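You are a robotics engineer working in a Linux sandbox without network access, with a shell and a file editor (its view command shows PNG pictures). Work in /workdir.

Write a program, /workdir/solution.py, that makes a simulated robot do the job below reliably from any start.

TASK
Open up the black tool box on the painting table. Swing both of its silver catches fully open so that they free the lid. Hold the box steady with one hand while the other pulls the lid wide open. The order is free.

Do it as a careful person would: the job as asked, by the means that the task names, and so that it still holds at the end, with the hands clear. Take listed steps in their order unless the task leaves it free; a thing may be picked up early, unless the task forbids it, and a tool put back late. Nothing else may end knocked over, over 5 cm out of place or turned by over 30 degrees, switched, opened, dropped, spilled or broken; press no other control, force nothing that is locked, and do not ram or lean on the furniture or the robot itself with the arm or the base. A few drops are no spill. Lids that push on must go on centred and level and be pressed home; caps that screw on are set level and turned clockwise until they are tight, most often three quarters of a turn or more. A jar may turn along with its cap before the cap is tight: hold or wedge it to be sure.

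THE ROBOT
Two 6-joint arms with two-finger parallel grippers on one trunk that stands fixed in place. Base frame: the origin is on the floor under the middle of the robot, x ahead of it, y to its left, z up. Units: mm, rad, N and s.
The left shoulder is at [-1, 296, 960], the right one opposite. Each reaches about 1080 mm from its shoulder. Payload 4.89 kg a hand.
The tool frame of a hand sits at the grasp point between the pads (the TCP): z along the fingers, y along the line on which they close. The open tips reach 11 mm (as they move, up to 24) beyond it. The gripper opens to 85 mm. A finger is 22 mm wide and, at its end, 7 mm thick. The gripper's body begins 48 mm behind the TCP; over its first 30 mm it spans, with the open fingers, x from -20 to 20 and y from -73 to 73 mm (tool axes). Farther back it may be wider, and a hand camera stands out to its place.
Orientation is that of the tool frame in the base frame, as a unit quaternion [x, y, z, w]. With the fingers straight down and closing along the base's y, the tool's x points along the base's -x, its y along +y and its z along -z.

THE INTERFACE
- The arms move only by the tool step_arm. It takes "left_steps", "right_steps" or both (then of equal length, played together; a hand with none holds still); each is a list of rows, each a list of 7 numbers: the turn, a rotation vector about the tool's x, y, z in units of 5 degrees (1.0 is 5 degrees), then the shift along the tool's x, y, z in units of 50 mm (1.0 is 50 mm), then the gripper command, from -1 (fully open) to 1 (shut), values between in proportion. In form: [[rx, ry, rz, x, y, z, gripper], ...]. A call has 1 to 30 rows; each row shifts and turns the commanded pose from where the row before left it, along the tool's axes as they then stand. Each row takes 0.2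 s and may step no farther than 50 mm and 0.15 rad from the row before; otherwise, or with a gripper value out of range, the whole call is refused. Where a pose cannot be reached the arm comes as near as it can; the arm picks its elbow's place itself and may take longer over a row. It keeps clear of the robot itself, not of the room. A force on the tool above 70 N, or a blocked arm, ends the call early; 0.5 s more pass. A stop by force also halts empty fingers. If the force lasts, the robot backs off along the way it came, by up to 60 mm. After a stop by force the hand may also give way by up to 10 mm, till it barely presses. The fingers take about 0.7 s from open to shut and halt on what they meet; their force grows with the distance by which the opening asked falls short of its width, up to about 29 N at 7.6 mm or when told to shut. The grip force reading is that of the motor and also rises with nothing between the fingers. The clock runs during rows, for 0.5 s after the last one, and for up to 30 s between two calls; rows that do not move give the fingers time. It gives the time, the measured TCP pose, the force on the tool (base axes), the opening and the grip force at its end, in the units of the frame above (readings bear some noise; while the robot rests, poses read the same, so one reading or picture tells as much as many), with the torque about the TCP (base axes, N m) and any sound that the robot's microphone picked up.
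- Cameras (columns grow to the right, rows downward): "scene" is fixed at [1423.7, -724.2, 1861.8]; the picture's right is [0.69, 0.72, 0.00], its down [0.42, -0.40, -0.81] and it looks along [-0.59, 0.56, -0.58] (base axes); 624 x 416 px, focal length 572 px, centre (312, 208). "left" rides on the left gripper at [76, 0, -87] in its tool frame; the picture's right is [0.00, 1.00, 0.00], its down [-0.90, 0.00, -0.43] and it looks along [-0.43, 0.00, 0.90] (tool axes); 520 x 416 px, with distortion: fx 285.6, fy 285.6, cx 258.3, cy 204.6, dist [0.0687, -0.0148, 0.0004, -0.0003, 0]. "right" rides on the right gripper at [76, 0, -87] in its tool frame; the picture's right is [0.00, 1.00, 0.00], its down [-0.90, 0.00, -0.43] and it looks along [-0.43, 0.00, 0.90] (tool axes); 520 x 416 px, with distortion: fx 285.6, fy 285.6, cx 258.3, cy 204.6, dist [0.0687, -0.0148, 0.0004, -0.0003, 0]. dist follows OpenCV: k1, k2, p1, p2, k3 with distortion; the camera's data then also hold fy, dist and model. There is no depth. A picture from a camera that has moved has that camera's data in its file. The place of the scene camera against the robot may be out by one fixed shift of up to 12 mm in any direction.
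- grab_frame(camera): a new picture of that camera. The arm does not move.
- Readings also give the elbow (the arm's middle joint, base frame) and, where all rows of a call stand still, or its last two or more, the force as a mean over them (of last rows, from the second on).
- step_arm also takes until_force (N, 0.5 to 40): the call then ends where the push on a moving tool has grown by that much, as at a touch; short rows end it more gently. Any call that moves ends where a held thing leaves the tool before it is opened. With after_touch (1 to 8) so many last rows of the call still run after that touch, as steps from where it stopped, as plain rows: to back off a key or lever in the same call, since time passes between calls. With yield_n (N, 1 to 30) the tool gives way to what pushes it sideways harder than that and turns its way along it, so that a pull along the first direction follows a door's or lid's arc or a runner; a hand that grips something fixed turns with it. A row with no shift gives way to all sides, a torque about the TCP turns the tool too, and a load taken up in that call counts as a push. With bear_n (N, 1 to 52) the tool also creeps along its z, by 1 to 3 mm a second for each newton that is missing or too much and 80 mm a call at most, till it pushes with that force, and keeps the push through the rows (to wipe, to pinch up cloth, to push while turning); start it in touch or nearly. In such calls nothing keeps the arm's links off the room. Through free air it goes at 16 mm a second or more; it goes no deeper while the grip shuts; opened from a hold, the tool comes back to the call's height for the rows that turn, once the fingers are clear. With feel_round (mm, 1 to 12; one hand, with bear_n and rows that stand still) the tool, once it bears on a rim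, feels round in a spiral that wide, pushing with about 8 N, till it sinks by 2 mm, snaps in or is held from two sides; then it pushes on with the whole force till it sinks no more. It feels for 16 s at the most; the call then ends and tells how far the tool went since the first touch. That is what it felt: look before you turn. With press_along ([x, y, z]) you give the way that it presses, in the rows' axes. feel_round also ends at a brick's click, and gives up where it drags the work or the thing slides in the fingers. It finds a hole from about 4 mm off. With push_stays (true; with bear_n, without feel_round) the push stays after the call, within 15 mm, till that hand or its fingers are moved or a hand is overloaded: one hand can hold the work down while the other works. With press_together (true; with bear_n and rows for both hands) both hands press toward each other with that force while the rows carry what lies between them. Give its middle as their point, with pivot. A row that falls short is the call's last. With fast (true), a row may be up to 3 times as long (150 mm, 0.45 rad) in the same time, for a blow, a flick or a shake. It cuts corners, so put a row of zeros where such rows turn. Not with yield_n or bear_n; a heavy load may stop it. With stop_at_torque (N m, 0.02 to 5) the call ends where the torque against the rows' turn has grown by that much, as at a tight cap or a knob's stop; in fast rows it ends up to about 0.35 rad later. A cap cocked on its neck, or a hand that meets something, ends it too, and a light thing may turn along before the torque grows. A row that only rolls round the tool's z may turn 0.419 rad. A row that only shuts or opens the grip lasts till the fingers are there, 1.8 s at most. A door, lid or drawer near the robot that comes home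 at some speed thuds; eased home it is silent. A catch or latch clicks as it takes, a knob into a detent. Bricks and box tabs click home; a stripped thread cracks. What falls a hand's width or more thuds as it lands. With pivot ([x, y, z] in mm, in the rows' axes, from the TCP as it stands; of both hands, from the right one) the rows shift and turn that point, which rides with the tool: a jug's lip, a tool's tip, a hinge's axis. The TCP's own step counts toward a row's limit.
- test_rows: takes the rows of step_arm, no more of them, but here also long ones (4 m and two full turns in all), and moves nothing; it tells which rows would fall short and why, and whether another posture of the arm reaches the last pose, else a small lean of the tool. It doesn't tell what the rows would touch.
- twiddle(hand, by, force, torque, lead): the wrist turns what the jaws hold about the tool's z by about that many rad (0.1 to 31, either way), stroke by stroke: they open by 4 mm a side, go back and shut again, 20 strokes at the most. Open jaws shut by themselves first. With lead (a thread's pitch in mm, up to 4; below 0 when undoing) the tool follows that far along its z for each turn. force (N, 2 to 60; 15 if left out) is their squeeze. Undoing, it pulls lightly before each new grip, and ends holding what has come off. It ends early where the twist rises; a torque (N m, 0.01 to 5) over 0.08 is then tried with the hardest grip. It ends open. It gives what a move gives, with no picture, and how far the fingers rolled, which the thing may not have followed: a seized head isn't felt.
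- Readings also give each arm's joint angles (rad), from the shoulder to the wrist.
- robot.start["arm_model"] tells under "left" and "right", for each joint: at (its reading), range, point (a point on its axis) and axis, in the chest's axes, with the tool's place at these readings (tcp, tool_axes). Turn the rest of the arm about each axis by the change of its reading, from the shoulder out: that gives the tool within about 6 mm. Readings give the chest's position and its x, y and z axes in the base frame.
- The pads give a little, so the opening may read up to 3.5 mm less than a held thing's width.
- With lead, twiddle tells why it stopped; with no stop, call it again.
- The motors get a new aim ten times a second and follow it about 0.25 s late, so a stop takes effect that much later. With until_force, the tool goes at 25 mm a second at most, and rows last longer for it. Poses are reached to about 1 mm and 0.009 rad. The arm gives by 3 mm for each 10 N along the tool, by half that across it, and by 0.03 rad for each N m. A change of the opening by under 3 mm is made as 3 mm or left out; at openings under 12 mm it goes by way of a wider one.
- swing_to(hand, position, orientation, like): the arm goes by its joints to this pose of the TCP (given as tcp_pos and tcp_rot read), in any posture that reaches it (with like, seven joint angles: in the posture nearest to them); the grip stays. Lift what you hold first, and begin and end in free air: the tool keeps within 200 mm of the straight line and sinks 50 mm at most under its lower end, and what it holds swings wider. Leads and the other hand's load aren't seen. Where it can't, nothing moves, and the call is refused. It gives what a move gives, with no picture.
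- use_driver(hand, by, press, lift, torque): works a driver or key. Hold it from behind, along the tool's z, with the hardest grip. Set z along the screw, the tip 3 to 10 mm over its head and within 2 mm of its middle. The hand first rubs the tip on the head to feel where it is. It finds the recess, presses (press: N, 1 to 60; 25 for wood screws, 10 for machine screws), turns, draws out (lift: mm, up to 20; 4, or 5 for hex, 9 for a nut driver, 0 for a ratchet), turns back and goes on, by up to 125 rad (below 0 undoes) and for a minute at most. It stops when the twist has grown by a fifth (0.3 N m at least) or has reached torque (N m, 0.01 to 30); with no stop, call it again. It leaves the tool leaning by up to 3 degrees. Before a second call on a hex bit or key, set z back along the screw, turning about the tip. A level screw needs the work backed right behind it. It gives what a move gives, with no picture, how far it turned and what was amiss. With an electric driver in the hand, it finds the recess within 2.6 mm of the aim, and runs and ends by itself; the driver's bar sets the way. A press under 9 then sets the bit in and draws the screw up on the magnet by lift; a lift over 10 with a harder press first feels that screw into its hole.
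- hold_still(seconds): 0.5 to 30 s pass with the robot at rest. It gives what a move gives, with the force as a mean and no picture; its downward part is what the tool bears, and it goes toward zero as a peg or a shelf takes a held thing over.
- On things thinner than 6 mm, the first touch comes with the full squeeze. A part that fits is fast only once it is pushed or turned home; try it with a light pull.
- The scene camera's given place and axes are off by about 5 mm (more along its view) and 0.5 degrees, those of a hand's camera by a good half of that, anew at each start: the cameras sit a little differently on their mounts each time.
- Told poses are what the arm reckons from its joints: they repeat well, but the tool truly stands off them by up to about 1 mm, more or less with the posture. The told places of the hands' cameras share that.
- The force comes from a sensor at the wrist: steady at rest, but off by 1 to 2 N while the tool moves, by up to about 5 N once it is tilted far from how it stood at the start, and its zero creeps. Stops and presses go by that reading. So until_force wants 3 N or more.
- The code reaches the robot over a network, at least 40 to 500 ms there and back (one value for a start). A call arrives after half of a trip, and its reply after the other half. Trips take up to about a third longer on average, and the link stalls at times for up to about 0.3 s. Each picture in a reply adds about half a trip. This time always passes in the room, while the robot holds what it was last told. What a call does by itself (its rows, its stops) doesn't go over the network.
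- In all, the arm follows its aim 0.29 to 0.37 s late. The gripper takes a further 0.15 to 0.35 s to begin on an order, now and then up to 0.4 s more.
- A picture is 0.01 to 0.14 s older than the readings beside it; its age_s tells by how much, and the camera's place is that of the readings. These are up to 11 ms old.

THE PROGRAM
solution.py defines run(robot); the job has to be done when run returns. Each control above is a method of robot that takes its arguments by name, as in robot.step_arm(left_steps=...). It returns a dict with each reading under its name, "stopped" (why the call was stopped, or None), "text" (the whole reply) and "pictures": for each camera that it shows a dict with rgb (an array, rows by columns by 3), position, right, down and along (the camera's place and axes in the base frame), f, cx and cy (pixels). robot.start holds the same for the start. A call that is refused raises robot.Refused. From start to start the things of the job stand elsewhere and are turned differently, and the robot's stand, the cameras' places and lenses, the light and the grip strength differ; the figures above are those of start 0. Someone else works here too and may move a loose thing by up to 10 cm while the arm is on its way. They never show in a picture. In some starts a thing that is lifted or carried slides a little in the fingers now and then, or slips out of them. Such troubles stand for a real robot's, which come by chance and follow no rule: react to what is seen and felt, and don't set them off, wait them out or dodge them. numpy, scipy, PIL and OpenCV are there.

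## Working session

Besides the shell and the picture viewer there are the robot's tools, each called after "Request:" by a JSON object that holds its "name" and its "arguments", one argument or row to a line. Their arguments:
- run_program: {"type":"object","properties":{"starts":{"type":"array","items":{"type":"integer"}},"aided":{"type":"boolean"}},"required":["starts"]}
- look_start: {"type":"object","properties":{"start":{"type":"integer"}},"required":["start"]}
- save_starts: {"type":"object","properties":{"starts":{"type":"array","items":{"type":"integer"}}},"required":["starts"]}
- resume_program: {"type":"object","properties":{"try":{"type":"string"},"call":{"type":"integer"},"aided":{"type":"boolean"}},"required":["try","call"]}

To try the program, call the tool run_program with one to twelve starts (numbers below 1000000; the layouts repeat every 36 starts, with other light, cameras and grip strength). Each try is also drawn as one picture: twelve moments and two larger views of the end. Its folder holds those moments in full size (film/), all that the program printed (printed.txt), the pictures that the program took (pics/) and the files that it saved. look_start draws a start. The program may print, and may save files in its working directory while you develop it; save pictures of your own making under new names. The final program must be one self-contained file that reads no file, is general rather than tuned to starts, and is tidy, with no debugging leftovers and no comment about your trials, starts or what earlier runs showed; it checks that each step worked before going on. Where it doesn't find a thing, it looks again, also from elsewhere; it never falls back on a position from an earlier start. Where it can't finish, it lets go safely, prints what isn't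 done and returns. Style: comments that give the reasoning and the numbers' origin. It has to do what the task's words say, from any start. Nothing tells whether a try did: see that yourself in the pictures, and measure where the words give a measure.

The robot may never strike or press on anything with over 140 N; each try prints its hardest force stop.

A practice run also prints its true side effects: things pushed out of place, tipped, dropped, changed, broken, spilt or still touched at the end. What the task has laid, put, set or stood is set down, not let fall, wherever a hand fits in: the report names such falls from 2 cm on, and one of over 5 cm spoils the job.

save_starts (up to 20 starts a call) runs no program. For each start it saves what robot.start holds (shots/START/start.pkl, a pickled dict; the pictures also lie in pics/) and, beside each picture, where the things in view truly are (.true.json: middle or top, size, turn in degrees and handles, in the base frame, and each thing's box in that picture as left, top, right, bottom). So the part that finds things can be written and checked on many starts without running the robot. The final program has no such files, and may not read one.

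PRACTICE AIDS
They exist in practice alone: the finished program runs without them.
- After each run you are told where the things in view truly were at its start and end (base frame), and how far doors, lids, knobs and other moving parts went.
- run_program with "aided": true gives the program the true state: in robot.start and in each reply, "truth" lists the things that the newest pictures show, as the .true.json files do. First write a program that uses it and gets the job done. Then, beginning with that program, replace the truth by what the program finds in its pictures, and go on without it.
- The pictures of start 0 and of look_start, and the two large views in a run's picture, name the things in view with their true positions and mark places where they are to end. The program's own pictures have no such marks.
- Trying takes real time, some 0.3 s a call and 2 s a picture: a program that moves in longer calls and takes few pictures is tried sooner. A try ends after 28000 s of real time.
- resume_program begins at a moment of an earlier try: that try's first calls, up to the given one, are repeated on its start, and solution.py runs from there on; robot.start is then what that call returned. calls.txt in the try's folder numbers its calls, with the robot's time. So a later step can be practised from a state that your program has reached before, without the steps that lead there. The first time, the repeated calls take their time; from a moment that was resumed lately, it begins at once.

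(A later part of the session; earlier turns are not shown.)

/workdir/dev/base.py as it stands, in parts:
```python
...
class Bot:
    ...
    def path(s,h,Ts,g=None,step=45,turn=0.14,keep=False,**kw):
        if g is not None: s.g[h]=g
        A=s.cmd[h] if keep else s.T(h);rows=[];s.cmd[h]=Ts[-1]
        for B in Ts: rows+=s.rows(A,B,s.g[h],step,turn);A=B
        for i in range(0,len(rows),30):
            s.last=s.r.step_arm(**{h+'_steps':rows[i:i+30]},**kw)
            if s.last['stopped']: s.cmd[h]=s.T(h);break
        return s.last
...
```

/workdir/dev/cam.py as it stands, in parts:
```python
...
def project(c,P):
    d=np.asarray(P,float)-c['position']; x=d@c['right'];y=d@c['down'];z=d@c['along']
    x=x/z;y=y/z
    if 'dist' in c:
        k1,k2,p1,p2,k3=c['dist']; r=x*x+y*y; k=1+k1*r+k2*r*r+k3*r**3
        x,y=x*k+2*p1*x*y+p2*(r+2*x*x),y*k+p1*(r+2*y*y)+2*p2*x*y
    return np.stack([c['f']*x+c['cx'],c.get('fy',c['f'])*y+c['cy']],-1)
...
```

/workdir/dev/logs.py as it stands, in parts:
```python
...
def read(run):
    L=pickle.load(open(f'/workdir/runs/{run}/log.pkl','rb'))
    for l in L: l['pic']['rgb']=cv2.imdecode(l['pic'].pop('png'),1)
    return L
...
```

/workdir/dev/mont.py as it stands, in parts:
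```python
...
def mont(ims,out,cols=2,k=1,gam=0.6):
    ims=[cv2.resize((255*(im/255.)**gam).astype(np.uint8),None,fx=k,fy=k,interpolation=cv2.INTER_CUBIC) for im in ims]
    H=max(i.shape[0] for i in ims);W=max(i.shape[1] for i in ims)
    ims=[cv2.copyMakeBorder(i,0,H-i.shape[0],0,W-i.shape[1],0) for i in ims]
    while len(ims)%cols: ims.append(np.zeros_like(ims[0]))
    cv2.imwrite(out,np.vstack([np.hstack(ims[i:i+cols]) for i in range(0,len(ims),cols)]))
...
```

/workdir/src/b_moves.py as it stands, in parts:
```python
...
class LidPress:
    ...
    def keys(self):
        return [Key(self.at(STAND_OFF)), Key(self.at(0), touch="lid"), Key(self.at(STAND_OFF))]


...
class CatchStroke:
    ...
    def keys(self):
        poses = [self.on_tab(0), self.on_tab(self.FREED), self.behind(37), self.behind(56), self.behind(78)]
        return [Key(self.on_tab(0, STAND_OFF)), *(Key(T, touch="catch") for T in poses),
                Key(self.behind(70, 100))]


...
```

```bash
cd /workdir && cat src/d_arms.py src/e_views.py src/f_job.py
```

```text
# --------------------------------------------------------------------------------------
# The robot's calls, in terms of poses in the base frame.
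# --------------------------------------------------------------------------------------
class Setback(Exception):
    """A step didn't go as planned. The hands draw back, and the step is tried anew."""


class Arms:
    def __init__(self, robot):
        self.robot, self.reading = robot, robot.start
        self.opening = {hand: self.width(hand) for hand in HANDS}
        self.aim = {}

    def pose(self, hand):
        return pose(Rotation.from_quat(self.reading[hand + "_tcp_rot"]).as_matrix(), self.reading[hand + "_tcp_pos"])

    def joints(self, hand):
        return np.delete(self.reading[hand + "_joint angles"], 2)

    def force(self, hand):
        return np.array(self.reading[hand + "_contact_force"])

    def width(self, hand):
        return self.reading[hand + "_grip_width"]

    def balls(self, hand):
        return arm_balls(hand, self.joints(hand), self.width(hand))

    def move(self, ways, step=40.0, loaded=False, **options):
        """Lead hands through their (pose, opening) lists together; tell whether they weren't stopped.

        Rows count from the commanded pose. That is the measured one unless the hand bears a load
        and has given way under it; then it is the aim of the move before.
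        """
        at = {hand: self.aim[hand] if loaded else self.pose(hand) for hand in ways}
        rows = {hand: [] for hand in ways}
        for targets in zip(*ways.values()):
            legs = {hand: (Rotation.from_matrix(at[hand][:3, :3].T @ T[:3, :3]).as_rotvec(), T[:3, 3] - at[hand][:3, 3])
                    for hand, (T, _) in zip(ways, targets)}
            n = int(max(max(np.linalg.norm(turn) / 0.12, np.linalg.norm(shift) / step)
                        for turn, shift in legs.values())) + 1
            for hand, (T, opening) in zip(ways, targets):
                turn, shift = legs[hand]
                for i in range(n):
                    axes = at[hand][:3, :3] @ Rotation.from_rotvec(turn * i / n).as_matrix()
                    rows[hand].append([*(np.degrees(turn) / 5 / n).tolist(), *(axes.T @ shift / 50 / n).tolist(),
                                       float(np.clip(1 - opening / 42.5, -1, 1))])
                at[hand], self.opening[hand] = T, opening
        self.aim.update(at)
        for i in range(0, max(map(len, rows.values())), 30):
            self.reading = self.robot.step_arm(**{hand + "_steps": r[i:i + 30] for hand, r in rows.items()}, **options)
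            if self.reading["stopped"]:
                return False
        return True

    def go(self, hand, poses, opening=None, **options):
        opening = self.opening[hand] if opening is None else opening
        return self.move({hand: [(T, opening) for T in poses]}, **options)

    def grip(self, hand, opening, loaded=False):
        self.go(hand, [self.aim[hand] if loaded else self.pose(hand)] * 4, opening, loaded=loaded)

    def bear(self, hand, toward, newtons, then=(), settle=10, **options):
        """Push with a set force, for some rows on the spot and then through the given poses."""
        T = self.pose(hand)
        return self.go(hand, [T] * settle + list(then), bear_n=float(newtons),
                       press_along=(T[:3, :3].T @ toward).tolist(), **options)

    def travel(self, hand, goal, opening, scene):
        """Go through free air to a posture."""
        widest = max(opening, self.width(hand))
        q = route(hand, self.joints(hand), goal, widest, scene, self.balls(OTHER[hand]))
        if q is None:
            raise Setback(f"no free way for the {hand} arm")
        poses = skeleton(hand, np.vstack([q[2:-1:2], goal]))[0]
        if not self.go(hand, poses, opening, step=48) or np.abs(self.joints(hand) - goal).max() > 0.15:
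            raise Setback(f"the {hand} arm didn't arrive")

    def park(self, scene):
        # The arm that is farther from its place may be in the other's way, so it goes first.
        for hand in sorted(HANDS, key=lambda h: -self.joints(h)[0]):
            if np.abs(self.joints(hand) - PARKED).max() > 0.05:
                self.travel(hand, PARKED, self.opening[hand], scene)


# --------------------------------------------------------------------------------------
# Seeing.
# --------------------------------------------------------------------------------------
# The hand camera in the tool's frame; its axes are the picture's right, down and along.
HAND_CAMERA = pose(np.column_stack([Y, unit((-0.9, 0, -0.43)), unit((-0.43, 0, 0.9))]), (76, 0, -87))


def viewpoints(hand, scene, turn=0):
    """Two postures from which a hand's camera sees the box, rolled half a turn against each other.

    The errors of the camera's mount then act in opposite ways, and so can be told from the box's place.
    """
    aim = scene.box[:3, 3] + 140 * Z
    toward = np.degrees(np.arctan2(*(ARM_BASE * MIRROR[hand] - aim)[1::-1]))
    poses, costs = [], []
    for side, rise, distance, roll in itertools.product(
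            (-25, 0, 25), (40, 50, 60, 70), (540, 600), np.arange(0, 180, 30)):
        along = -spin(Z, toward + side) @ spin(Y, -rise) @ X
        for half in (0, 180):
            # The box is put 3 degrees above the picture's middle, clear of the fingers.
            axes = axes_from(along, np.cross(along, Z)) @ spin(Z, roll + half) @ spin(X, -3)
            poses.append(pose(axes, aim - distance * along) @ np.linalg.inv(HAND_CAMERA))
        costs.append((70 - rise) / 40 + distance / 200 + abs(side - turn) / 60)
    q, slack = postures(hand, poses)
    centres, radii, gaps = arm_gaps(hand, q, 85, scene, scene.lid)
    parked = arm_balls(OTHER[hand], PARKED, 85)
    gaps = np.minimum(gaps, [gap_between((c[None], radii), parked) - 25 for c in centres])
    merit = np.where((slack > 0.1) & (gaps > 30), np.minimum(slack, 0.35) * 3, -np.inf).reshape(-1, 2).min(axis=1) - costs
    return q.reshape(-1, 2, 6)[np.argmax(merit)] if np.isfinite(merit.max()) else []


# --------------------------------------------------------------------------------------
# The job.
# --------------------------------------------------------------------------------------
class Job:
    def __init__(self, robot):
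        self.arms, self.planner = Arms(robot), Planner()
        self.eyes = Eyes(robot, self.arms)
        self.scene = self.eyes.scene
        # Where the box belongs; it may be slid away from there for a step, but has to come back.
        self.home = None
        # What takes the hands off the box again, last entry first.
        self.exits = []

    def go(self, hand, poses, **options):
        """Move through poses that are given in the box's frame."""
        return self.arms.go(hand, [self.scene.box @ T for T in poses], **options)

    def approach(self, hand, target, what):
        """Go near the box, through what should be free air."""
        if not self.go(hand, [target], step=5, until_force=8.0):
            raise Setback(f"the {hand} hand met something on its way to {what}")

    def height_over(self, hand, target):
        return self.arms.pose(hand)[2, 3] - (self.scene.box @ target)[2, 3]

    def holds(self, hand, how):
        return how.HELD[0] < self.arms.width(hand) < how.HELD[1]

    def find_box(self):
        before = self.scene.box
        self.eyes.survey()
        # The hands shift the box by a centimetre or two at most, so more is someone else's doing.
        if self.home is None:
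            self.home = self.scene.box
        elif corner_shift(before, self.scene.box) > 30:
            self.home = self.scene.box @ np.linalg.inv(before) @ self.home

    def take_up(self, *options):
        """Bring the hands to where they wait, and see that the box is still where it was."""
        for option in options:
            self.arms.travel(option.hand, option.q[0], option.how.keys()[0].opening, self.scene)
        self.eyes.check(HANDS)

    def draw_back(self):
        while self.exits:
            self.exits.pop()()
        self.arms.park(self.scene)

    def take_handle(self, hand, how):
        self.approach(hand, how.at(0, 3), "the handle")
        self.go(hand, [how.at(0)], step=2, loaded=True)
        self.arms.grip(hand, 0, loaded=True)
        if not self.holds(hand, how):
            raise Setback("the jaws missed the handle")

    def let_go(self, hand, way_out):
        self.arms.grip(hand, way_out.opening)
        self.go(hand, [way_out.pose], step=10)

    def slide_box(self, target):
        """Slide the shut box over the table by its handle."""
        option = target is not None and self.planner.slide(self.scene, target)
        if not option:
            raise Setback("the box is out of reach")
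        hand, how = option.hand, option.how
        self.take_up(option)
        self.exits.append(lambda: self.let_go(hand, how.way_out(0)))
        self.take_handle(hand, how)
        start = self.scene.box
        turn = offset(start, target)[1]
        boxes = [shifted(start, s * (target - start)[:3, 3]) @ pose(spin(Z, s * turn)) for s in arc(0, 1, 0.1)]
        if abs(turn) > 2:
            # Turning the box on the spot takes 1 N m, which pries the jaws open. While it slides,
            # it turns easily. So it is walked to and fro, 2 degrees a stroke, and then once more.
            shares = np.minimum(np.arange(1, 2 * int(abs(turn) / 4) + 5) * 2 / abs(turn), 1)
            boxes = [shifted(start, s * (target - start)[:3, 3] - 24 * (1 - i % 2) * X) @ pose(spin(Z, s * turn))
                     for i, s in enumerate(shares)]
        arrived = self.arms.go(hand, [box @ how.at(0) for box in boxes], step=8, loaded=True)
        self.eyes.expect(target if arrived else self.arms.pose(hand) @ np.linalg.inv(how.at(0)))
        self.draw_back()
        self.eyes.follow_up()

    def arrange(self, plan, place):
        """A plan for a step. Without one, the box is slid first, and again if it lagged in the jaws."""
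        for _ in range(3):
            found = plan()
            if found:
                return found
            self.slide_box(place())
        raise Setback("the box can't be brought within reach")

    def snap_catch(self, hand, stroke):
        """Drag the catch off its keeper and on, till there is room for the fingertips behind it."""
        def drag(first, last, newtons):
            start = self.arms.pose(hand)
            way = [self.scene.box[:3, :3] @ (stroke.on_tab(a) - stroke.on_tab(first))[:3, 3] for a in arc(first, last, 3)]
            self.arms.bear(hand, -Z, newtons, then=[shifted(start, by) for by in way], settle=2)

        # The catch snaps at 10 to 20 N, and the pads' friction is 0.57.
        for newtons in (26, 38, 50):
            self.approach(hand, stroke.on_tab(0, 7), "the catch")
            if self.go(hand, [stroke.on_tab(0, -7)], step=3, until_force=4.0):
                return
            self.arms.bear(hand, -Z, newtons)
            before = self.arms.force(hand)
            self.note(hand, "tab", self.height_over(hand, stroke.on_tab(0)))
            drag(0, stroke.SNAPPED, newtons)
            self.note(hand, "snap", (self.arms.force(hand) - before) @ self.scene.box[:3, 1])
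            # Pads that slip on a catch that still holds are held back by their friction.
            if (self.arms.force(hand) - before) @ self.scene.box[:3, 1] > -0.2 * newtons:
                drag(stroke.SNAPPED, stroke.FREED, 14)
                self.note(hand, "freed", self.height_over(hand, stroke.on_tab(stroke.FREED)))
                return
            self.arms.go(hand, [shifted(self.arms.pose(hand), 30 * Z)], step=12)
        raise Setback("the catch didn't come off its keeper")

    def open_catch(self, index):
        plan = self.arrange(lambda: self.planner.catch(index, self.scene),
                            lambda: self.planner.place_for_catches(self.scene, self.planner.resting_place(self.home)))
        hand, stroke, other, press = plan.worker.hand, plan.worker.how, plan.holder.hand, plan.holder.how
        self.take_up(plan.holder, plan.worker)

        self.exits.append(lambda: self.go(other, [press.at(STAND_OFF + 12)], step=15))
        self.approach(other, press.at(7), "the lid")
        self.arms.bear(other, -Z, 42, push_stays=True)
        self.note(other, "press", self.height_over(other, press.at(0)))
        if abs(self.height_over(other, press.at(0))) > 8:
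            raise Setback("the holding hand didn't find the lid")
        self.eyes.check([hand])

        def rise():
            self.arms.go(hand, [shifted(self.arms.pose(hand), -self.height_over(hand, stroke.on_tab(0, 22)) * Z)], step=12)

        self.exits += [lambda: self.go(hand, [stroke.behind(45, 90)], step=15), rise]
        self.snap_catch(hand, stroke)
        rise()
        self.go(hand, [stroke.behind(37, 30)], step=12)
        self.approach(hand, stroke.behind(37), "the back of the catch")
        self.go(hand, [stroke.behind(a) for a in arc(37, 62, 3)])
        self.arms.bear(hand, -Z, 16)
        # On the back of a catch that lies on its stop, the tips stand at 75 degrees.
        height = self.height_over(hand, stroke.behind(75))
        self.note(hand, "stop", height)
        self.go(hand, [stroke.behind(50, 5)], step=8)
        self.exits.pop()
        self.draw_back()
        if not -12 < height < 5:
            raise Setback("the catch's stop wasn't felt where it should be")
        self.scene.catches = tuple(CATCH_OPEN if i == index else a for i, a in enumerate(self.scene.catches))

    def plan_lid(self):
        """A plan for the lid with the box where it stands, if that is near enough to its place."""
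        shift, turn = offset(self.home, self.scene.box)
        return self.planner.lid(self.scene.box) if shift < 40 and abs(turn) < 24 else None

    def follow(self, hand, keys):
        """Lead the hand that has the lid through keys."""
        return self.arms.move({hand: [(self.scene.box @ k.pose, k.opening) for k in keys]}, loaded=True)

    def leave_lid(self, hand, lift, trail, carried):
        """Break off: lower the lid again if the hand still has it, and let go."""
        local = np.linalg.inv(self.scene.box) @ self.arms.pose(hand)
        at = int(np.argmin([np.linalg.norm((k.pose - local)[:3, 3]) for k in trail]))
        degrees = trail[at].lid
        if carried():
            self.arms.aim[hand] = self.arms.pose(hand)
            self.follow(hand, trail[at::-1])
            degrees = 0
        elif degrees > TOPPLE:
            # The lid falls open, so the hand keeps ahead of it.
            self.go(hand, [k.pose for k in trail[at:]], opening=lift.way_out(LID_OPEN).opening)
            degrees = LID_OPEN
        self.let_go(hand, lift.way_out(degrees))
        self.scene.lid = self.eyes.lid_angle()

    def open_lid(self):
        plan = self.arrange(self.plan_lid, lambda: self.planner.resting_place(self.home))
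        hand, lift, other, hold = plan.worker.hand, plan.worker.how, plan.holder.hand, plan.holder.how
        self.describe(plan)
        self.take_up(plan.holder, plan.worker)
        legs = lift.legs(hold.ajar + 2)

        self.exits.append(lambda: self.let_go(hand, lift.way_out(0)))
        if isinstance(lift, LipLift):
            seated = lift.under(0, lift.SEATED, 6)
            self.approach(hand, lift.under(0, -6, 6).pose, "the lip")
            self.go(hand, [seated.pose], step=3)
        else:
            seated = Key(lift.at(0))
            self.take_handle(hand, lift)
        free = self.arms.force(hand)[2]
        self.note(hand, "engaged")

        def carried():
            # On open jaws, the lid shows only by its weight, about 4 N at the lip.
            return self.arms.force(hand)[2] < free - 1.5 if self.arms.opening[hand] else self.holds(hand, lift)

        self.exits[-1] = lambda: self.leave_lid(hand, lift, [seated, *itertools.chain(*legs)], carried)
        self.exits.append(lambda: self.go(other, [hold.at_wall(-STAND_OFF)], step=10))
        # The box slides at about 3 N, so the brace leans on it by way, not by force.
        self.approach(other, hold.at_wall(-7), "the wall")
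        self.go(other, [hold.at_wall(1.5)], step=2)
        self.note(other, "brace")
        boxes = [self.scene.box @ pose(place=way * hold.inward) for way in np.linspace(1.5, 4, len(legs[0]))]
        went = self.arms.move({hand: [(box @ k.pose, k.opening) for box, k in zip(boxes, legs[0])],
                               other: [(box @ hold.at_wall(0), 0) for box in boxes]}, loaded=True)
        self.eyes.expect(boxes[-1])
        self.note(hand, "ajar", self.arms.force(hand)[2] - free); self.note(other, "ajar")
        if not (went and carried()):
            raise Setback("the lid didn't rise")

        self.exits.append(lambda: self.go(other, [hold.on_rim(6), hold.on_rim(6, -30)], step=8))
        self.go(other, [hold.at_wall(-12), hold.on_rim(6, -30), hold.on_rim(6)], step=8, loaded=True)
        self.arms.bear(other, -Z, 20, push_stays=True)
        self.note(other, "rim", self.height_over(other, hold.on_rim(0)))
        if not -6 < self.height_over(other, hold.on_rim(0)) < 12:
            raise Setback("the holding hand didn't find the rim")

        for leg in legs[1:]:
            went = self.follow(hand, leg)
            self.note(hand, "leg"); self.note(other, "104")
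            if not (went and self.holds(hand, lift)):
                raise Setback("the lid stuck or slipped")
        self.scene.lid = LID_OPEN
        self.exits = [lambda: self.go(other, [hold.on_rim(18), hold.keys()[-1].pose], step=10),
                      lambda: self.let_go(hand, lift.way_out(LID_OPEN))]
        self.draw_back()
        self.eyes.record("lid")

    def persist(self, what, step, tries=5):
        for _ in range(tries):
            try:
                if self.eyes.lost:
                    self.find_box()
                step()
                return True
            except Setback as setback:
                print(f"{what}: {setback}")
                self.draw_back()
                self.eyes.lost = True
        return False


def run(robot):
    job = Job(robot)
    try:
        job.arms.park(job.scene)
        if all(job.persist("catch", functools.partial(job.open_catch, index)) for index in (0, 1)):
            job.persist("lid", job.open_lid)
        print('home', np.array(offset(job.home, job.scene.box)))
    finally:
        job.eyes.save()
```

```bash
cd /workdir && cat dev/x_eyes.py dev/x_aided.py dev/x_dbg.py dev/logs.py dev/cam.py dev/util.py dev/aided.sh dev/build.py; ls runs; nproc; free -g
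```

```text
import pickle
class Eyes:
    def __init__(self,robot,arms):
        self.robot,self.arms=robot,arms; self.scene=Scene(box_frame(*true_xyh(robot.start['truth']))); self.lost=True; self.log=[]
        for c,p in robot.start['pictures'].items(): self.keep('start',c,p,robot.start['truth'])
    def keep(self,tag,c,p,t):
        p=dict(p); p['png']=cv2.imencode('.png',p.pop('rgb'))[1]
        T={x['name']:x for x in t}
        self.log.append(dict(tag=tag,camera=c,pic=p,xyh=true_xyh(t),state=[T.get(n,{}).get('now') for n in ('left tool box catch','right tool box catch','tool box lid')],
            reading={k:v for k,v in self.arms.reading.items() if k.startswith(('left_','right_'))}))
    def shoot(self,tag,cams):
        t=None
        for c in ('scene',*cams):
            r=self.robot.grab_frame(camera=c); t=t or r['truth']; self.keep(tag,c,r['pictures'][c],t)
        self.scene.box=box_frame(*true_xyh(t))
    def record(self,tag): self.shoot(tag,())
    def follow_up(self):
        a=self.scene.box; self.shoot('slid',()); print('slide off by',np.array(offset(a,self.scene.box)))
    def check(self,cams):
        a=self.scene.box; self.shoot('check',cams)
        if corner_shift(a,self.scene.box)>10: print('moved',np.array(offset(a,self.scene.box))); self.scene.box=a; raise Setback("the box isn't where it was")
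    def lid_angle(self):
        return LID_OPEN if {x['name']:x for x in self.robot.grab_frame(camera='scene')['truth']}['tool box lid']['now']>60 else 0.
    def survey(self):
        a=self.scene.box; self.shoot('parked',()); self.lost=False
        if corner_shift(a,self.scene.box)>2: print('survey off by',np.array(offset(a,self.scene.box)))
        t=self.log[-1]
        for hand in HANDS:
            for q in viewpoints(hand,self.scene):
                self.arms.travel(hand,q,85,self.scene)
                r=self.robot.grab_frame(camera=hand); self.keep('survey',hand,r['pictures'][hand],self.robot.start['truth']); self.log[-1].update(xyh=t['xyh'],state=t['state'])
            self.arms.park(self.scene)
    def expect(self,box):
        if corner_shift(self.scene.box,box)>5: print('slide by',np.array(offset(self.scene.box,box)))
        self.scene.box=box
    def save(self): pickle.dump(self.log,open('log.pkl','wb'))

np.set_printoptions(precision=1,suppress=True,linewidth=170)
def true_xyh(truth):
    T={t['name']:t for t in truth}
    b=T['tool box']; l=T['tool box lid']; a=np.radians(b['yaw']-90)
    c=np.array(b['centre'][:2],float)
    if 'right tool box catch' in T and 'left tool box catch' in T:
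        r,le=np.array(T['right tool box catch']['pivot']),np.array(T['left tool box catch']['pivot']);d=r-le;e=(r+le)/2-l['pivot']
        a=np.angle(complex(d[0],d[1])*-1j+complex(e[0],e[1]));v=np.array([np.cos(a),np.sin(a)])
        c=(c+(r+le)[:2]-209*v+np.array(l['pivot'][:2])+106*v)/4
    return c[0],c[1],np.degrees(a)-90
def truth(robot,scene=None):
    t=robot.grab_frame(camera='scene')['truth']; T={x['name']:x for x in t}
    s=[T.get(n,{}).get('now') for n in ('left tool box catch','right tool box catch','tool box lid')]
    xyh=true_xyh(t)
    if scene: scene.box=box_frame(*xyh)
    return f"TRUE {np.array(xyh)} {s} tilt {T['tool box']['tilt']}"
def rep(arms,scene,h,tag):
    Bi=np.linalg.inv(scene.box);L=arms.reading
    print(' ',h[0],tag,(Bi@arms.pose(h))[:3,3],'F',Bi[:3,:3]@arms.force(h),'w',L[h+'_grip_width'],[l[:70] for l in L['text'].split('\n') if not l.startswith(('left_','right_','chest','time')) and 'joints allow' not in l] or '')
PARK=np.array([-0.25,-0.15,1.05,0.9,1.571,0.0])

def _note(self,h,tag,val=None):
    Bi=np.linalg.inv(self.scene.box);L=self.arms.reading
    x=''
    if VERBOSE and tag in ('engaged','brace','ajar','rim','leg'):
        t=self.arms.robot.grab_frame(camera='scene')['truth']; x=' '+str((Bi@box_frame(*true_xyh(t)))[:2,3])+str({x['name']:x for x in t}['tool box lid']['now'])
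    NOTES.append(f"{h[0]} {tag}{'' if val is None else ' %.1f'%val} F{np.round(Bi[:3,:3]@self.arms.force(h)).astype(int)} w{L[h+'_grip_width']:.0f}{x}".replace('  ',' ').replace('[ ','['))
    if tag in('stop','104','rim'): print('; '.join(NOTES)); NOTES.clear()
NOTES=[];VERBOSE=False
def _describe(self,p):
    s=p.worker.how;r=p.holder.how
    print(f'lid {p.merit:.1f}',p.worker.hand,(s.yaw,s.dips,s.roll) if isinstance(s,LipLift) else s.grip[:3,2],'holder',r.spot[:2],r.axes[:,2],r.axes[:,0],round(r.ajar))
Job.note=_note;Job.describe=_describe
_move=Arms.move
def move(self,*a,**k):
    r=_move(self,*a,**k)
    x=[l[:150] for l in self.reading['text'].split('\n') if not l.startswith(('left_','right_','chest','time')) and 'joints allow' not in l and 'click' not in l and not ('as was asked' in l and k.get('until_force')==4)]
    if x: print('  !',self.reading['time_s'],x)
    return r
Arms.move=move
import pickle,cv2,numpy as np,sys
def read(run):
    L=pickle.load(open(f'/workdir/runs/{run}/log.pkl','rb'))
    for l in L: l['pic']['rgb']=cv2.imdecode(l['pic'].pop('png'),1)
    return L
if __name__=='__main__':
    from mont import mont
    L=read(sys.argv[1]); idx=[int(i) for i in sys.argv[4:]]
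    print([(i,l['tag'],l['camera'][0]) for i,l in enumerate(L)])
    mont([L[i]['pic']['rgb'][...,::-1] for i in idx],'/workdir/pics/z.png',int(sys.argv[2]),float(sys.argv[3]),0.75)
import numpy as np, cv2
def project(c,P):
    d=np.asarray(P,float)-c['position']; x=d@c['right'];y=d@c['down'];z=d@c['along']
    x=x/z;y=y/z
    if 'dist' in c:
        k1,k2,p1,p2,k3=c['dist']; r=x*x+y*y; k=1+k1*r+k2*r*r+k3*r**3
        x,y=x*k+2*p1*x*y+p2*(r+2*x*x),y*k+p1*(r+2*y*y)+2*p2*x*y
    return np.stack([c['f']*x+c['cx'],c.get('fy',c['f'])*y+c['cy']],-1)
def tf(T,P): return np.asarray(P,float)@T[:3,:3].T+T[:3,3]
def rect(c,B,ax,val,r0,r1,res,gam=0.6,grid=10):
    # orthographic view of plane coordinate[ax]=val in the box frame
    o=[i for i in range(3) if i!=ax]
    a=np.arange(r0[0],r0[1],1/res);b=np.arange(r1[1],r1[0],-1/res)
    P=np.zeros((len(b),len(a),3));P[...,ax]=val;P[...,o[0]]=a[None];P[...,o[1]]=b[:,None]
    uv=project(c,tf(B,P)).astype(np.float32)
    im=cv2.remap(c['rgb'],uv[...,0]-.5,uv[...,1]-.5,cv2.INTER_CUBIC)
    im=(255*(im/255.)**gam).astype(np.uint8)[...,::-1].copy();ov=im.copy()
    for g in range(int(np.ceil(r0[0]/grid))*grid,r0[1],grid):
        x=int((g-r0[0])*res);cv2.line(ov,(x,0),(x,im.shape[0]),(0,255,0),1)
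        if g%(2*grid)==0: cv2.putText(im,str(g),(x+2,12),0,.4,(0,0,255));cv2.putText(ov,str(g),(x+2,12),0,.4,(0,0,255))
    for g in range(int(np.ceil(r1[0]/grid))*grid,r1[1],grid):
        y=int((r1[1]-g)*res);cv2.line(ov,(0,y),(im.shape[1],y),(0,255,0),1)
        if g%(2*grid)==0: cv2.putText(im,str(g),(2,y-2),0,.4,(0,0,255));cv2.putText(ov,str(g),(2,y-2),0,.4,(0,0,255))
    return cv2.addWeighted(im,.75,ov,.25,0)
import pickle,json,sys,time,glob
import numpy as np,cv2
np.set_printoptions(precision=1,suppress=True,linewidth=170)
def load(*parts):
    g=sys._getframe(1).f_globals
    for p in parts: exec(compile(open(f'/workdir/src/{p}.py').read(),p,'exec'),g)
def true_xyh(truth):
    T={t['name']:t for t in truth}
    b=T['tool box']; l=T['tool box lid']; a=np.radians(b['yaw']-90)
    c=np.array(b['centre'][:2],float)
    if 'right tool box catch' in T and 'left tool box catch' in T:
        r,le=np.array(T['right tool box catch']['pivot']),np.array(T['left tool box catch']['pivot']);d=r-le;e=(r+le)/2-l['pivot']
        a=np.angle(complex(d[0],d[1])*-1j+complex(e[0],e[1]));v=np.array([np.cos(a),np.sin(a)])
        c=(c+(r+le)[:2]-209*v+np.array(l['pivot'][:2])+106*v)/4
    return c[0],c[1],np.degrees(a)-90
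def layout(s): return true_xyh(json.load(open(f'/workdir/shots/{s}/pics/000_scene.true.json'))['things'])
def start(s): return pickle.load(open(f'/workdir/shots/{s}/start.pkl','rb'))
python3 /workdir/dev/build.py 0_head a_model b_moves c_plan d_arms e_views x_aided x_eyes f_job x_dbg
import sys
parts=sys.argv[1:]
open('/workdir/solution.py','w').write(''.join(open(f'/workdir/{"dev" if p.startswith("x") else "src"}/{p}.py').read() for p in parts))
002_start1
004_start28
005_start4
006_start28
007_start29
008_start29
009_start29
010_start29
011_start29
012_start29
013_start29
014_start12
015_start12
015_start27
015_start29
016_start29
017_start12
018_start0
018_start13
018_start7
019_start0
019_start13
019_start7
020_start13
021_start7
022_start7
023_start7
024_start13
024_start19
024_start31
024_start7
025_start19
026_start73
026_start74
026_start75
026_start76
026_start77
026_start80
026_start82
026_start83
026_start86
026_start88
026_start89
026_start95
2
               total        used        free      shared  buff/cache   available
Mem:               3           0           3           0           0           3
Swap:              0           0           0
```

```bash
cd /workdir && cat runs/026_start89/printed.txt | head -80; sed -n 60,90p runs/026_start89/calls.txt; echo; cat runs/026_start73/printed.txt | tail -50
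```

```text
r press -0.6 F[-1 -1 43] w0; l tab -2.3 F[-1 0 26] w0; l snap 7.9 F[-3 8 23] w0; l freed 1.4 F[-2 8 8] w0; l stop -6.0 F[-2 -1 17] w0
r press -0.6 F[-3 -2 42] w0; l tab -0.6 F[0 1 26] w0; l snap 8.2 F[-3 9 22] w0; l freed -3.4 F[-2 8 8] w0; l stop -4.9 F[-2 -3 15] w0
lid 6.6 right [ 0.7 -0.1 -0.7] holder [-195.  100.] [ 0.  -0.8 -0.6] [ 0.  -0.6  0.8] 16
  ! 185.0 ['stops so far: 1, the hardest at 70 N', 'stopped in row 10 (left hand): the force on the tool passed its limit at 70 N (the readings are from after the stop); the commanded pose is now the me']
  ! 187.7 ['stops so far: 1, the hardest at 70 N']
r engaged F[1 0 -1] w22; l brace F[0 9 4] w0; r ajar -13.5 F[0  0 -14] w22; l ajar F[2 3 2] w0; l rim -0.4 F[-2 11 20] w0
  ! 191.8 ['stops so far: 1, the hardest at 70 N']
r leg F[4 -1 -5] w22; l 104 F[-1 11 17] w0
  ! 197.2 ['stops so far: 1, the hardest at 70 N']
r leg F[5 -16 18] w22; l 104 F[0 12 19] w0
  ! 199.1 ['stops so far: 1, the hardest at 70 N']
  ! 200.6 ['stops so far: 1, the hardest at 70 N']
  ! 203.9 ['stops so far: 1, the hardest at 70 N']
  ! 207.4 ['stops so far: 1, the hardest at 70 N']
  ! 217.6 ['stops so far: 1, the hardest at 70 N']
home [21.7  2. ]
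60 143.8 s step_arm
61 145.5 s step_arm
62 147.6 s step_arm
63 149.4 s step_arm
64 153.1 s step_arm
65 157.9 s step_arm
66 162.1 s step_arm
67 166.5 s step_arm
68 166.6 s grab_frame
69 166.8 s grab_frame
70 166.9 s grab_frame
71 169.9 s step_arm
72 171.0 s step_arm
73 173.1 s step_arm
74 176.7 s step_arm
75 178.2 s step_arm
76 182.2 s step_arm
77 185.0 s step_arm
78 187.7 s step_arm
79 191.8 s step_arm
80 197.2 s step_arm
81 199.1 s step_arm
82 200.6 s step_arm
83 203.9 s step_arm
84 207.4 s step_arm
85 214.2 s step_arm
86 217.6 s step_arm
87 217.7 s grab_frame

slide off by [ 2.4 -0. ]
l press -3.3 F[2 -3 42] w0; r tab -2.0 F[2 0 26] w0; r snap 8.1 F[0 8 23] w0; r freed 0.7 F[-1 12 8] w0; r stop -0.2 F[2 -4 16] w0
l press -0.8 F[-1 2 41] w0; r tab -2.1 F[2 1 27] w0; r snap 8.0 F[0 9 21] w0; r freed -2.5 F[2 11 7] w0; r stop -5.4 F[1 -1 17] w0
slide by [141.7   0. ]
slide off by [ 2. -0.]
lid 4.1 right [-0.8 -0.1 -0.6] holder [-230.   -5.] [ 0.7  0.6 -0.3] [-0.7  0.7 -0. ] 31
r engaged F[2 -3 -4] w22; l brace F[0 1 0] w0; r ajar -9.2 F[3  0 -13] w22; l ajar F[-2 -1 0] w0; l rim 4.8 F[1 3 20] w0
r leg F[1 -1 -12] w22; l 104 F[1 4 20] w0
r leg F[-1 -5 -8] w22; l 104 F[1 3 20] w0
  ! 292.5 ['left hand out of reach, approached as far as the arm can: row 5 (row 5: joint 3 at its end (1 is at the shoulder); short by 9.0 mm and 0.052 rad)']
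lid: the left arm didn't arrive
survey off by [ 4.8 -0. ]
lid 4.1 right [-0.8 -0.1 -0.6] holder [-230.   -5.] [ 0.7  0.6 -0.3] [-0.7  0.7 -0. ] 31
lid: the jaws missed the handle
lid 4.1 right [-0.8 -0.1 -0.6] holder [-230.   -5.] [ 0.7  0.6 -0.3] [-0.7  0.7 -0. ] 31
lid: the jaws missed the handle
  ! 471.7 ['left hand out of reach, approached as far as the arm can: row 3 (row 3: joint 3 at its end (1 is at the shoulder); short by 15.0 mm and 0.052 rad)']
Traceback (most recent call last):
  File "solution.py", line 1085, in persist
    step()
    ~~~~^^
  File "solution.py", line 1040, in open_lid
    self.take_handle(hand, lift)
    ~~~~~~~~~~~~~~~~^^^^^^^^^^^^
  File "solution.py", line 904, in take_handle
    raise Setback("the jaws missed the handle")
<run_path>.Setback: the jaws missed the handle

During handling of the above exception, another exception occurred:

Traceback (most recent call last):
  File "solution.py", line 1099, in run
    job.persist("lid", job.open_lid)
    ~~~~~~~~~~~^^^^^^^^^^^^^^^^^^^^^
  File "solution.py", line 1089, in persist
    self.draw_back()
    ~~~~~~~~~~~~~~^^
  File "solution.py", line 897, in draw_back
    self.arms.park(self.scene)
    ~~~~~~~~~~~~~~^^^^^^^^^^^^
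  File "solution.py", line 759, in park
    self.travel(hand, PARKED, self.opening[hand], scene)
    ~~~~~~~~~~~^^^^^^^^^^^^^^^^^^^^^^^^^^^^^^^^^^^^^^^^^
  File "solution.py", line 753, in travel
    raise Setback(f"the {hand} arm didn't arrive")
<run_path>.Setback: the left arm didn't arrive
```

```bash
cd /workdir && cat dev/mont.py && python3 dev/logs.py 026_start74 3 1 3 4 5 6 7 8 9 10 11
```

```text
import sys,cv2,numpy as np
def mont(ims,out,cols=2,k=1,gam=0.6):
    ims=[cv2.resize((255*(im/255.)**gam).astype(np.uint8),None,fx=k,fy=k,interpolation=cv2.INTER_CUBIC) for im in ims]
    H=max(i.shape[0] for i in ims);W=max(i.shape[1] for i in ims)
    ims=[cv2.copyMakeBorder(i,0,H-i.shape[0],0,W-i.shape[1],0) for i in ims]
    while len(ims)%cols: ims.append(np.zeros_like(ims[0]))
    cv2.imwrite(out,np.vstack([np.hstack(ims[i:i+cols]) for i in range(0,len(ims),cols)]))
if __name__=='__main__':
    mont([cv2.imread(f) for f in sys.argv[4:]],'/workdir/pics/z.png',int(sys.argv[1]),float(sys.argv[2]),float(sys.argv[3]))
[(0, 'start', 's'), (1, 'start', 'r'), (2, 'start', 'l'), (3, 'parked', 's'), (4, 'survey', 'l'), (5, 'survey', 'l'), (6, 'survey', 'r'), (7, 'survey', 'r'), (8, 'check', 's'), (9, 'check', 'l'), (10, 'check', 'r'), (11, 'check', 's'), (12, 'check', 'l'), (13, 'check', 's'), (14, 'check', 'l'), (15, 'check', 'r'), (16, 'slid', 's'), (17, 'check', 's'), (18, 'check', 'l'), (19, 'check', 'r'), (20, 'check', 's'), (21, 'check', 'l'), (22, 'check', 's'), (23, 'check', 'l'), (24, 'check', 'r'), (25, 'slid', 's'), (26, 'check', 's'), (27, 'check', 'l'), (28, 'check', 'r'), (29, 'lid', 's')]
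```

View /workdir/pics/z.png

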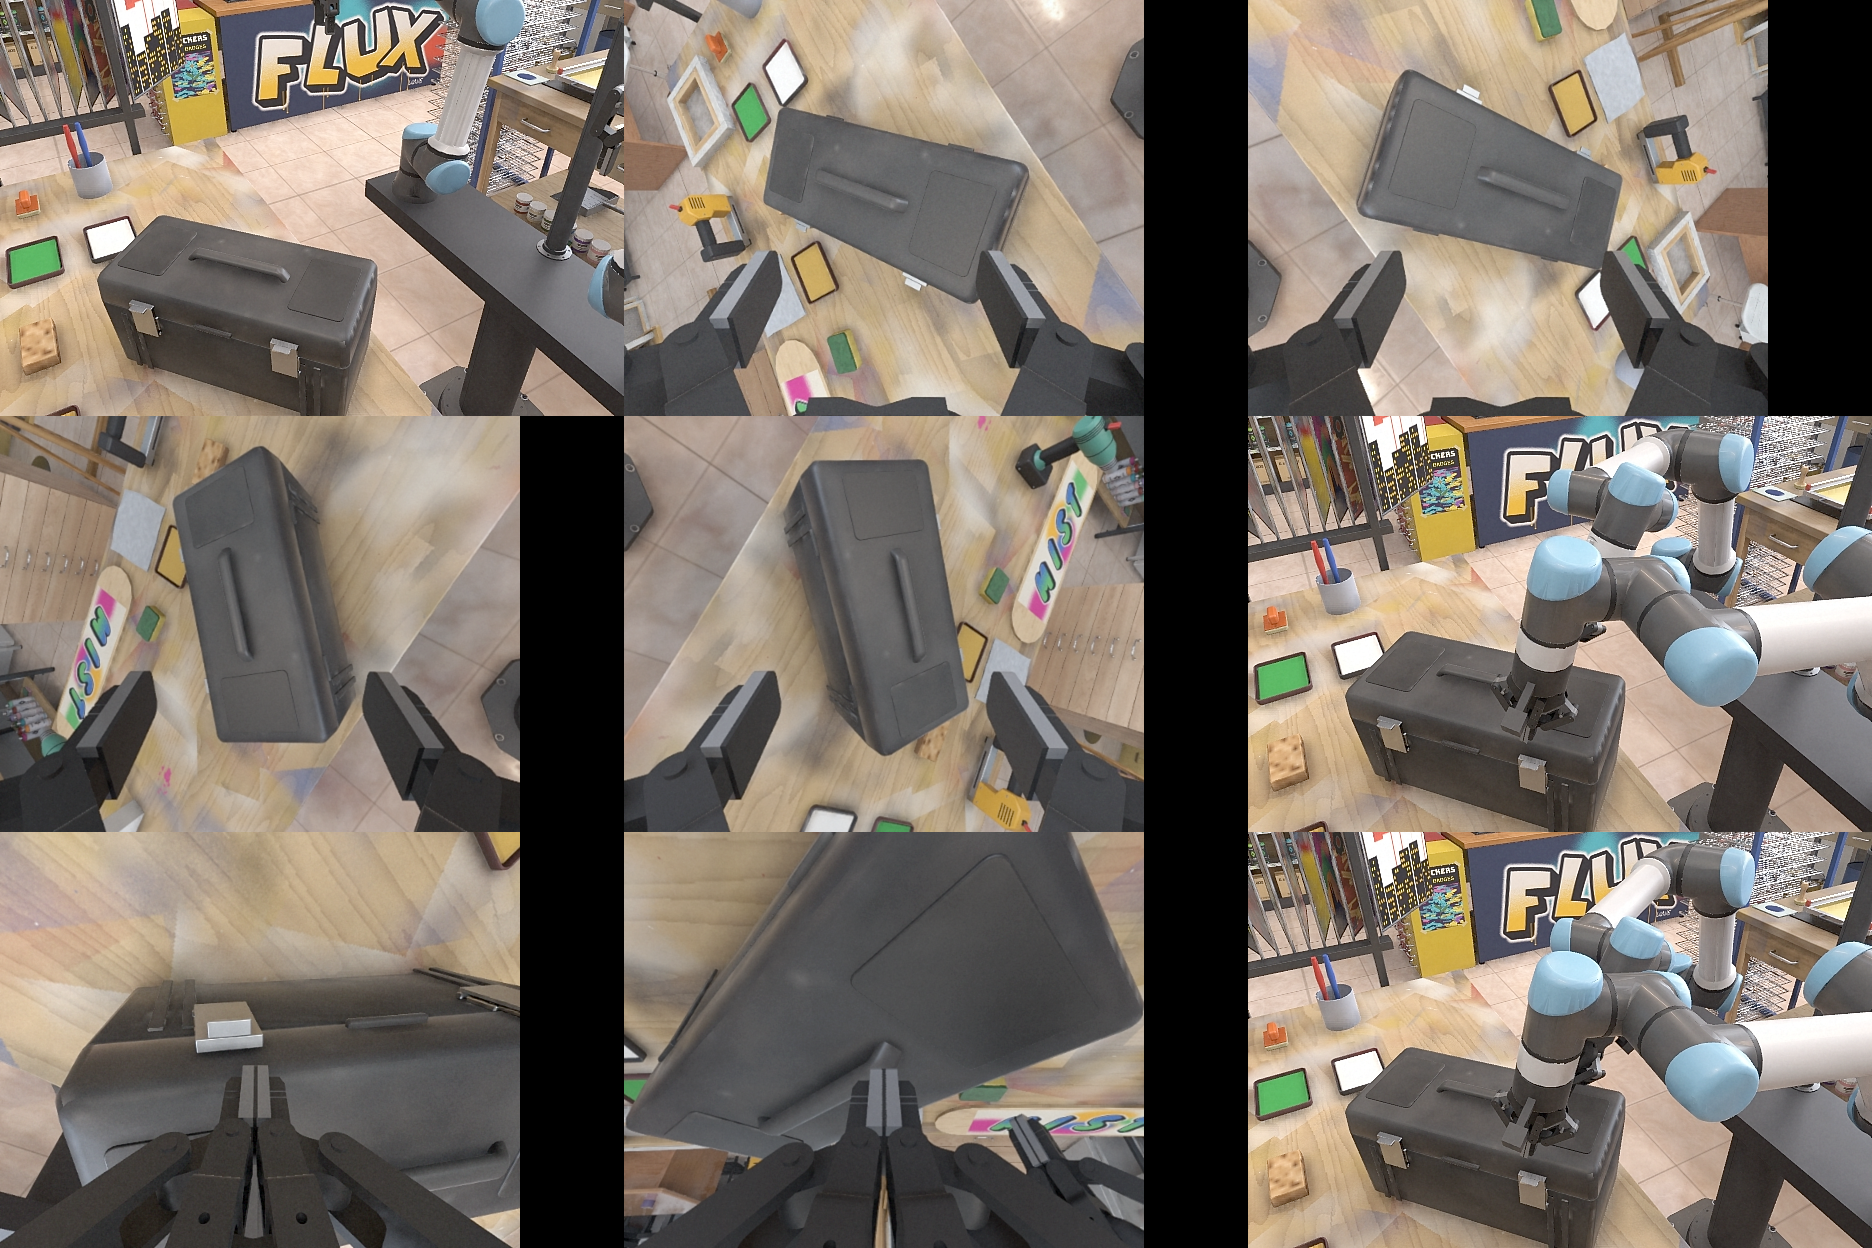

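```bash
cd /workdir && python3 - <<'E'
import sys; sys.path.insert(0,'dev')
from logs import read
L=read('026_start74')
for i in (0,4): print({k:(v if k!='rgb' else v.shape) for k,v in L[i]['pic'].items()})
print(L[0]['reading'].keys())
import cv2,numpy as np
ims=[]
for r,i,box in (('026_start74',3,(80,190,400,416)),('026_start75',3,None),('026_start76',3,None),('026_start77',3,None)):
    L=read(r); l=L[i]
    from cam import project
    c=project(l['pic'],[l['xyh'][0],l['xyh'][1],990]).astype(int)
    im=cv2.getRectSubPix(l['pic']['rgb'],(310,210),(float(c[0]),float(c[1])))
    ims.append(im[...,::-1])
from mont import mont
mont(ims,'pics/z.png',2,2.6,0.55)
E
```

```text
{'position': array([ 994.2,  614.6, 1672.8]), 'right': array([-0.8833,  0.4688,  0.    ]), 'down': array([ 0.2688,  0.5064, -0.8194]), 'along': array([-0.3841, -0.7237, -0.5733]), 'f': 501.7, 'cx': 312.0, 'cy': 208.0, 'age_s': 0.084, 'rgb': (416, 624, 3)}
{'position': array([ 564.6,  118.8, 1489.4]), 'right': array([-0.7442,  0.4414, -0.5013]), 'down': array([0.4892, 0.8712, 0.0408]), 'along': array([ 0.4548, -0.215 , -0.8643]), 'f': 285.6, 'cx': 258.3, 'cy': 204.6, 'fy': 285.6, 'dist': array([ 0.0687, -0.0148,  0.0004, -0.0003,  0.    ]), 'model': 'radial', 'age_s': 0.036, 'rgb': (416, 520, 3)}
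dict_keys(['left_tcp_pos', 'left_tcp_rot', 'left_contact_force', 'left_wrist_torque', 'left_grip_width', 'left_grasp_force', 'left_joint angles', 'left_elbow', 'right_tcp_pos', 'right_tcp_rot', 'right_contact_force', 'right_wrist_torque', 'right_grip_width', 'right_grasp_force', 'right_joint angles', 'right_elbow'])
```

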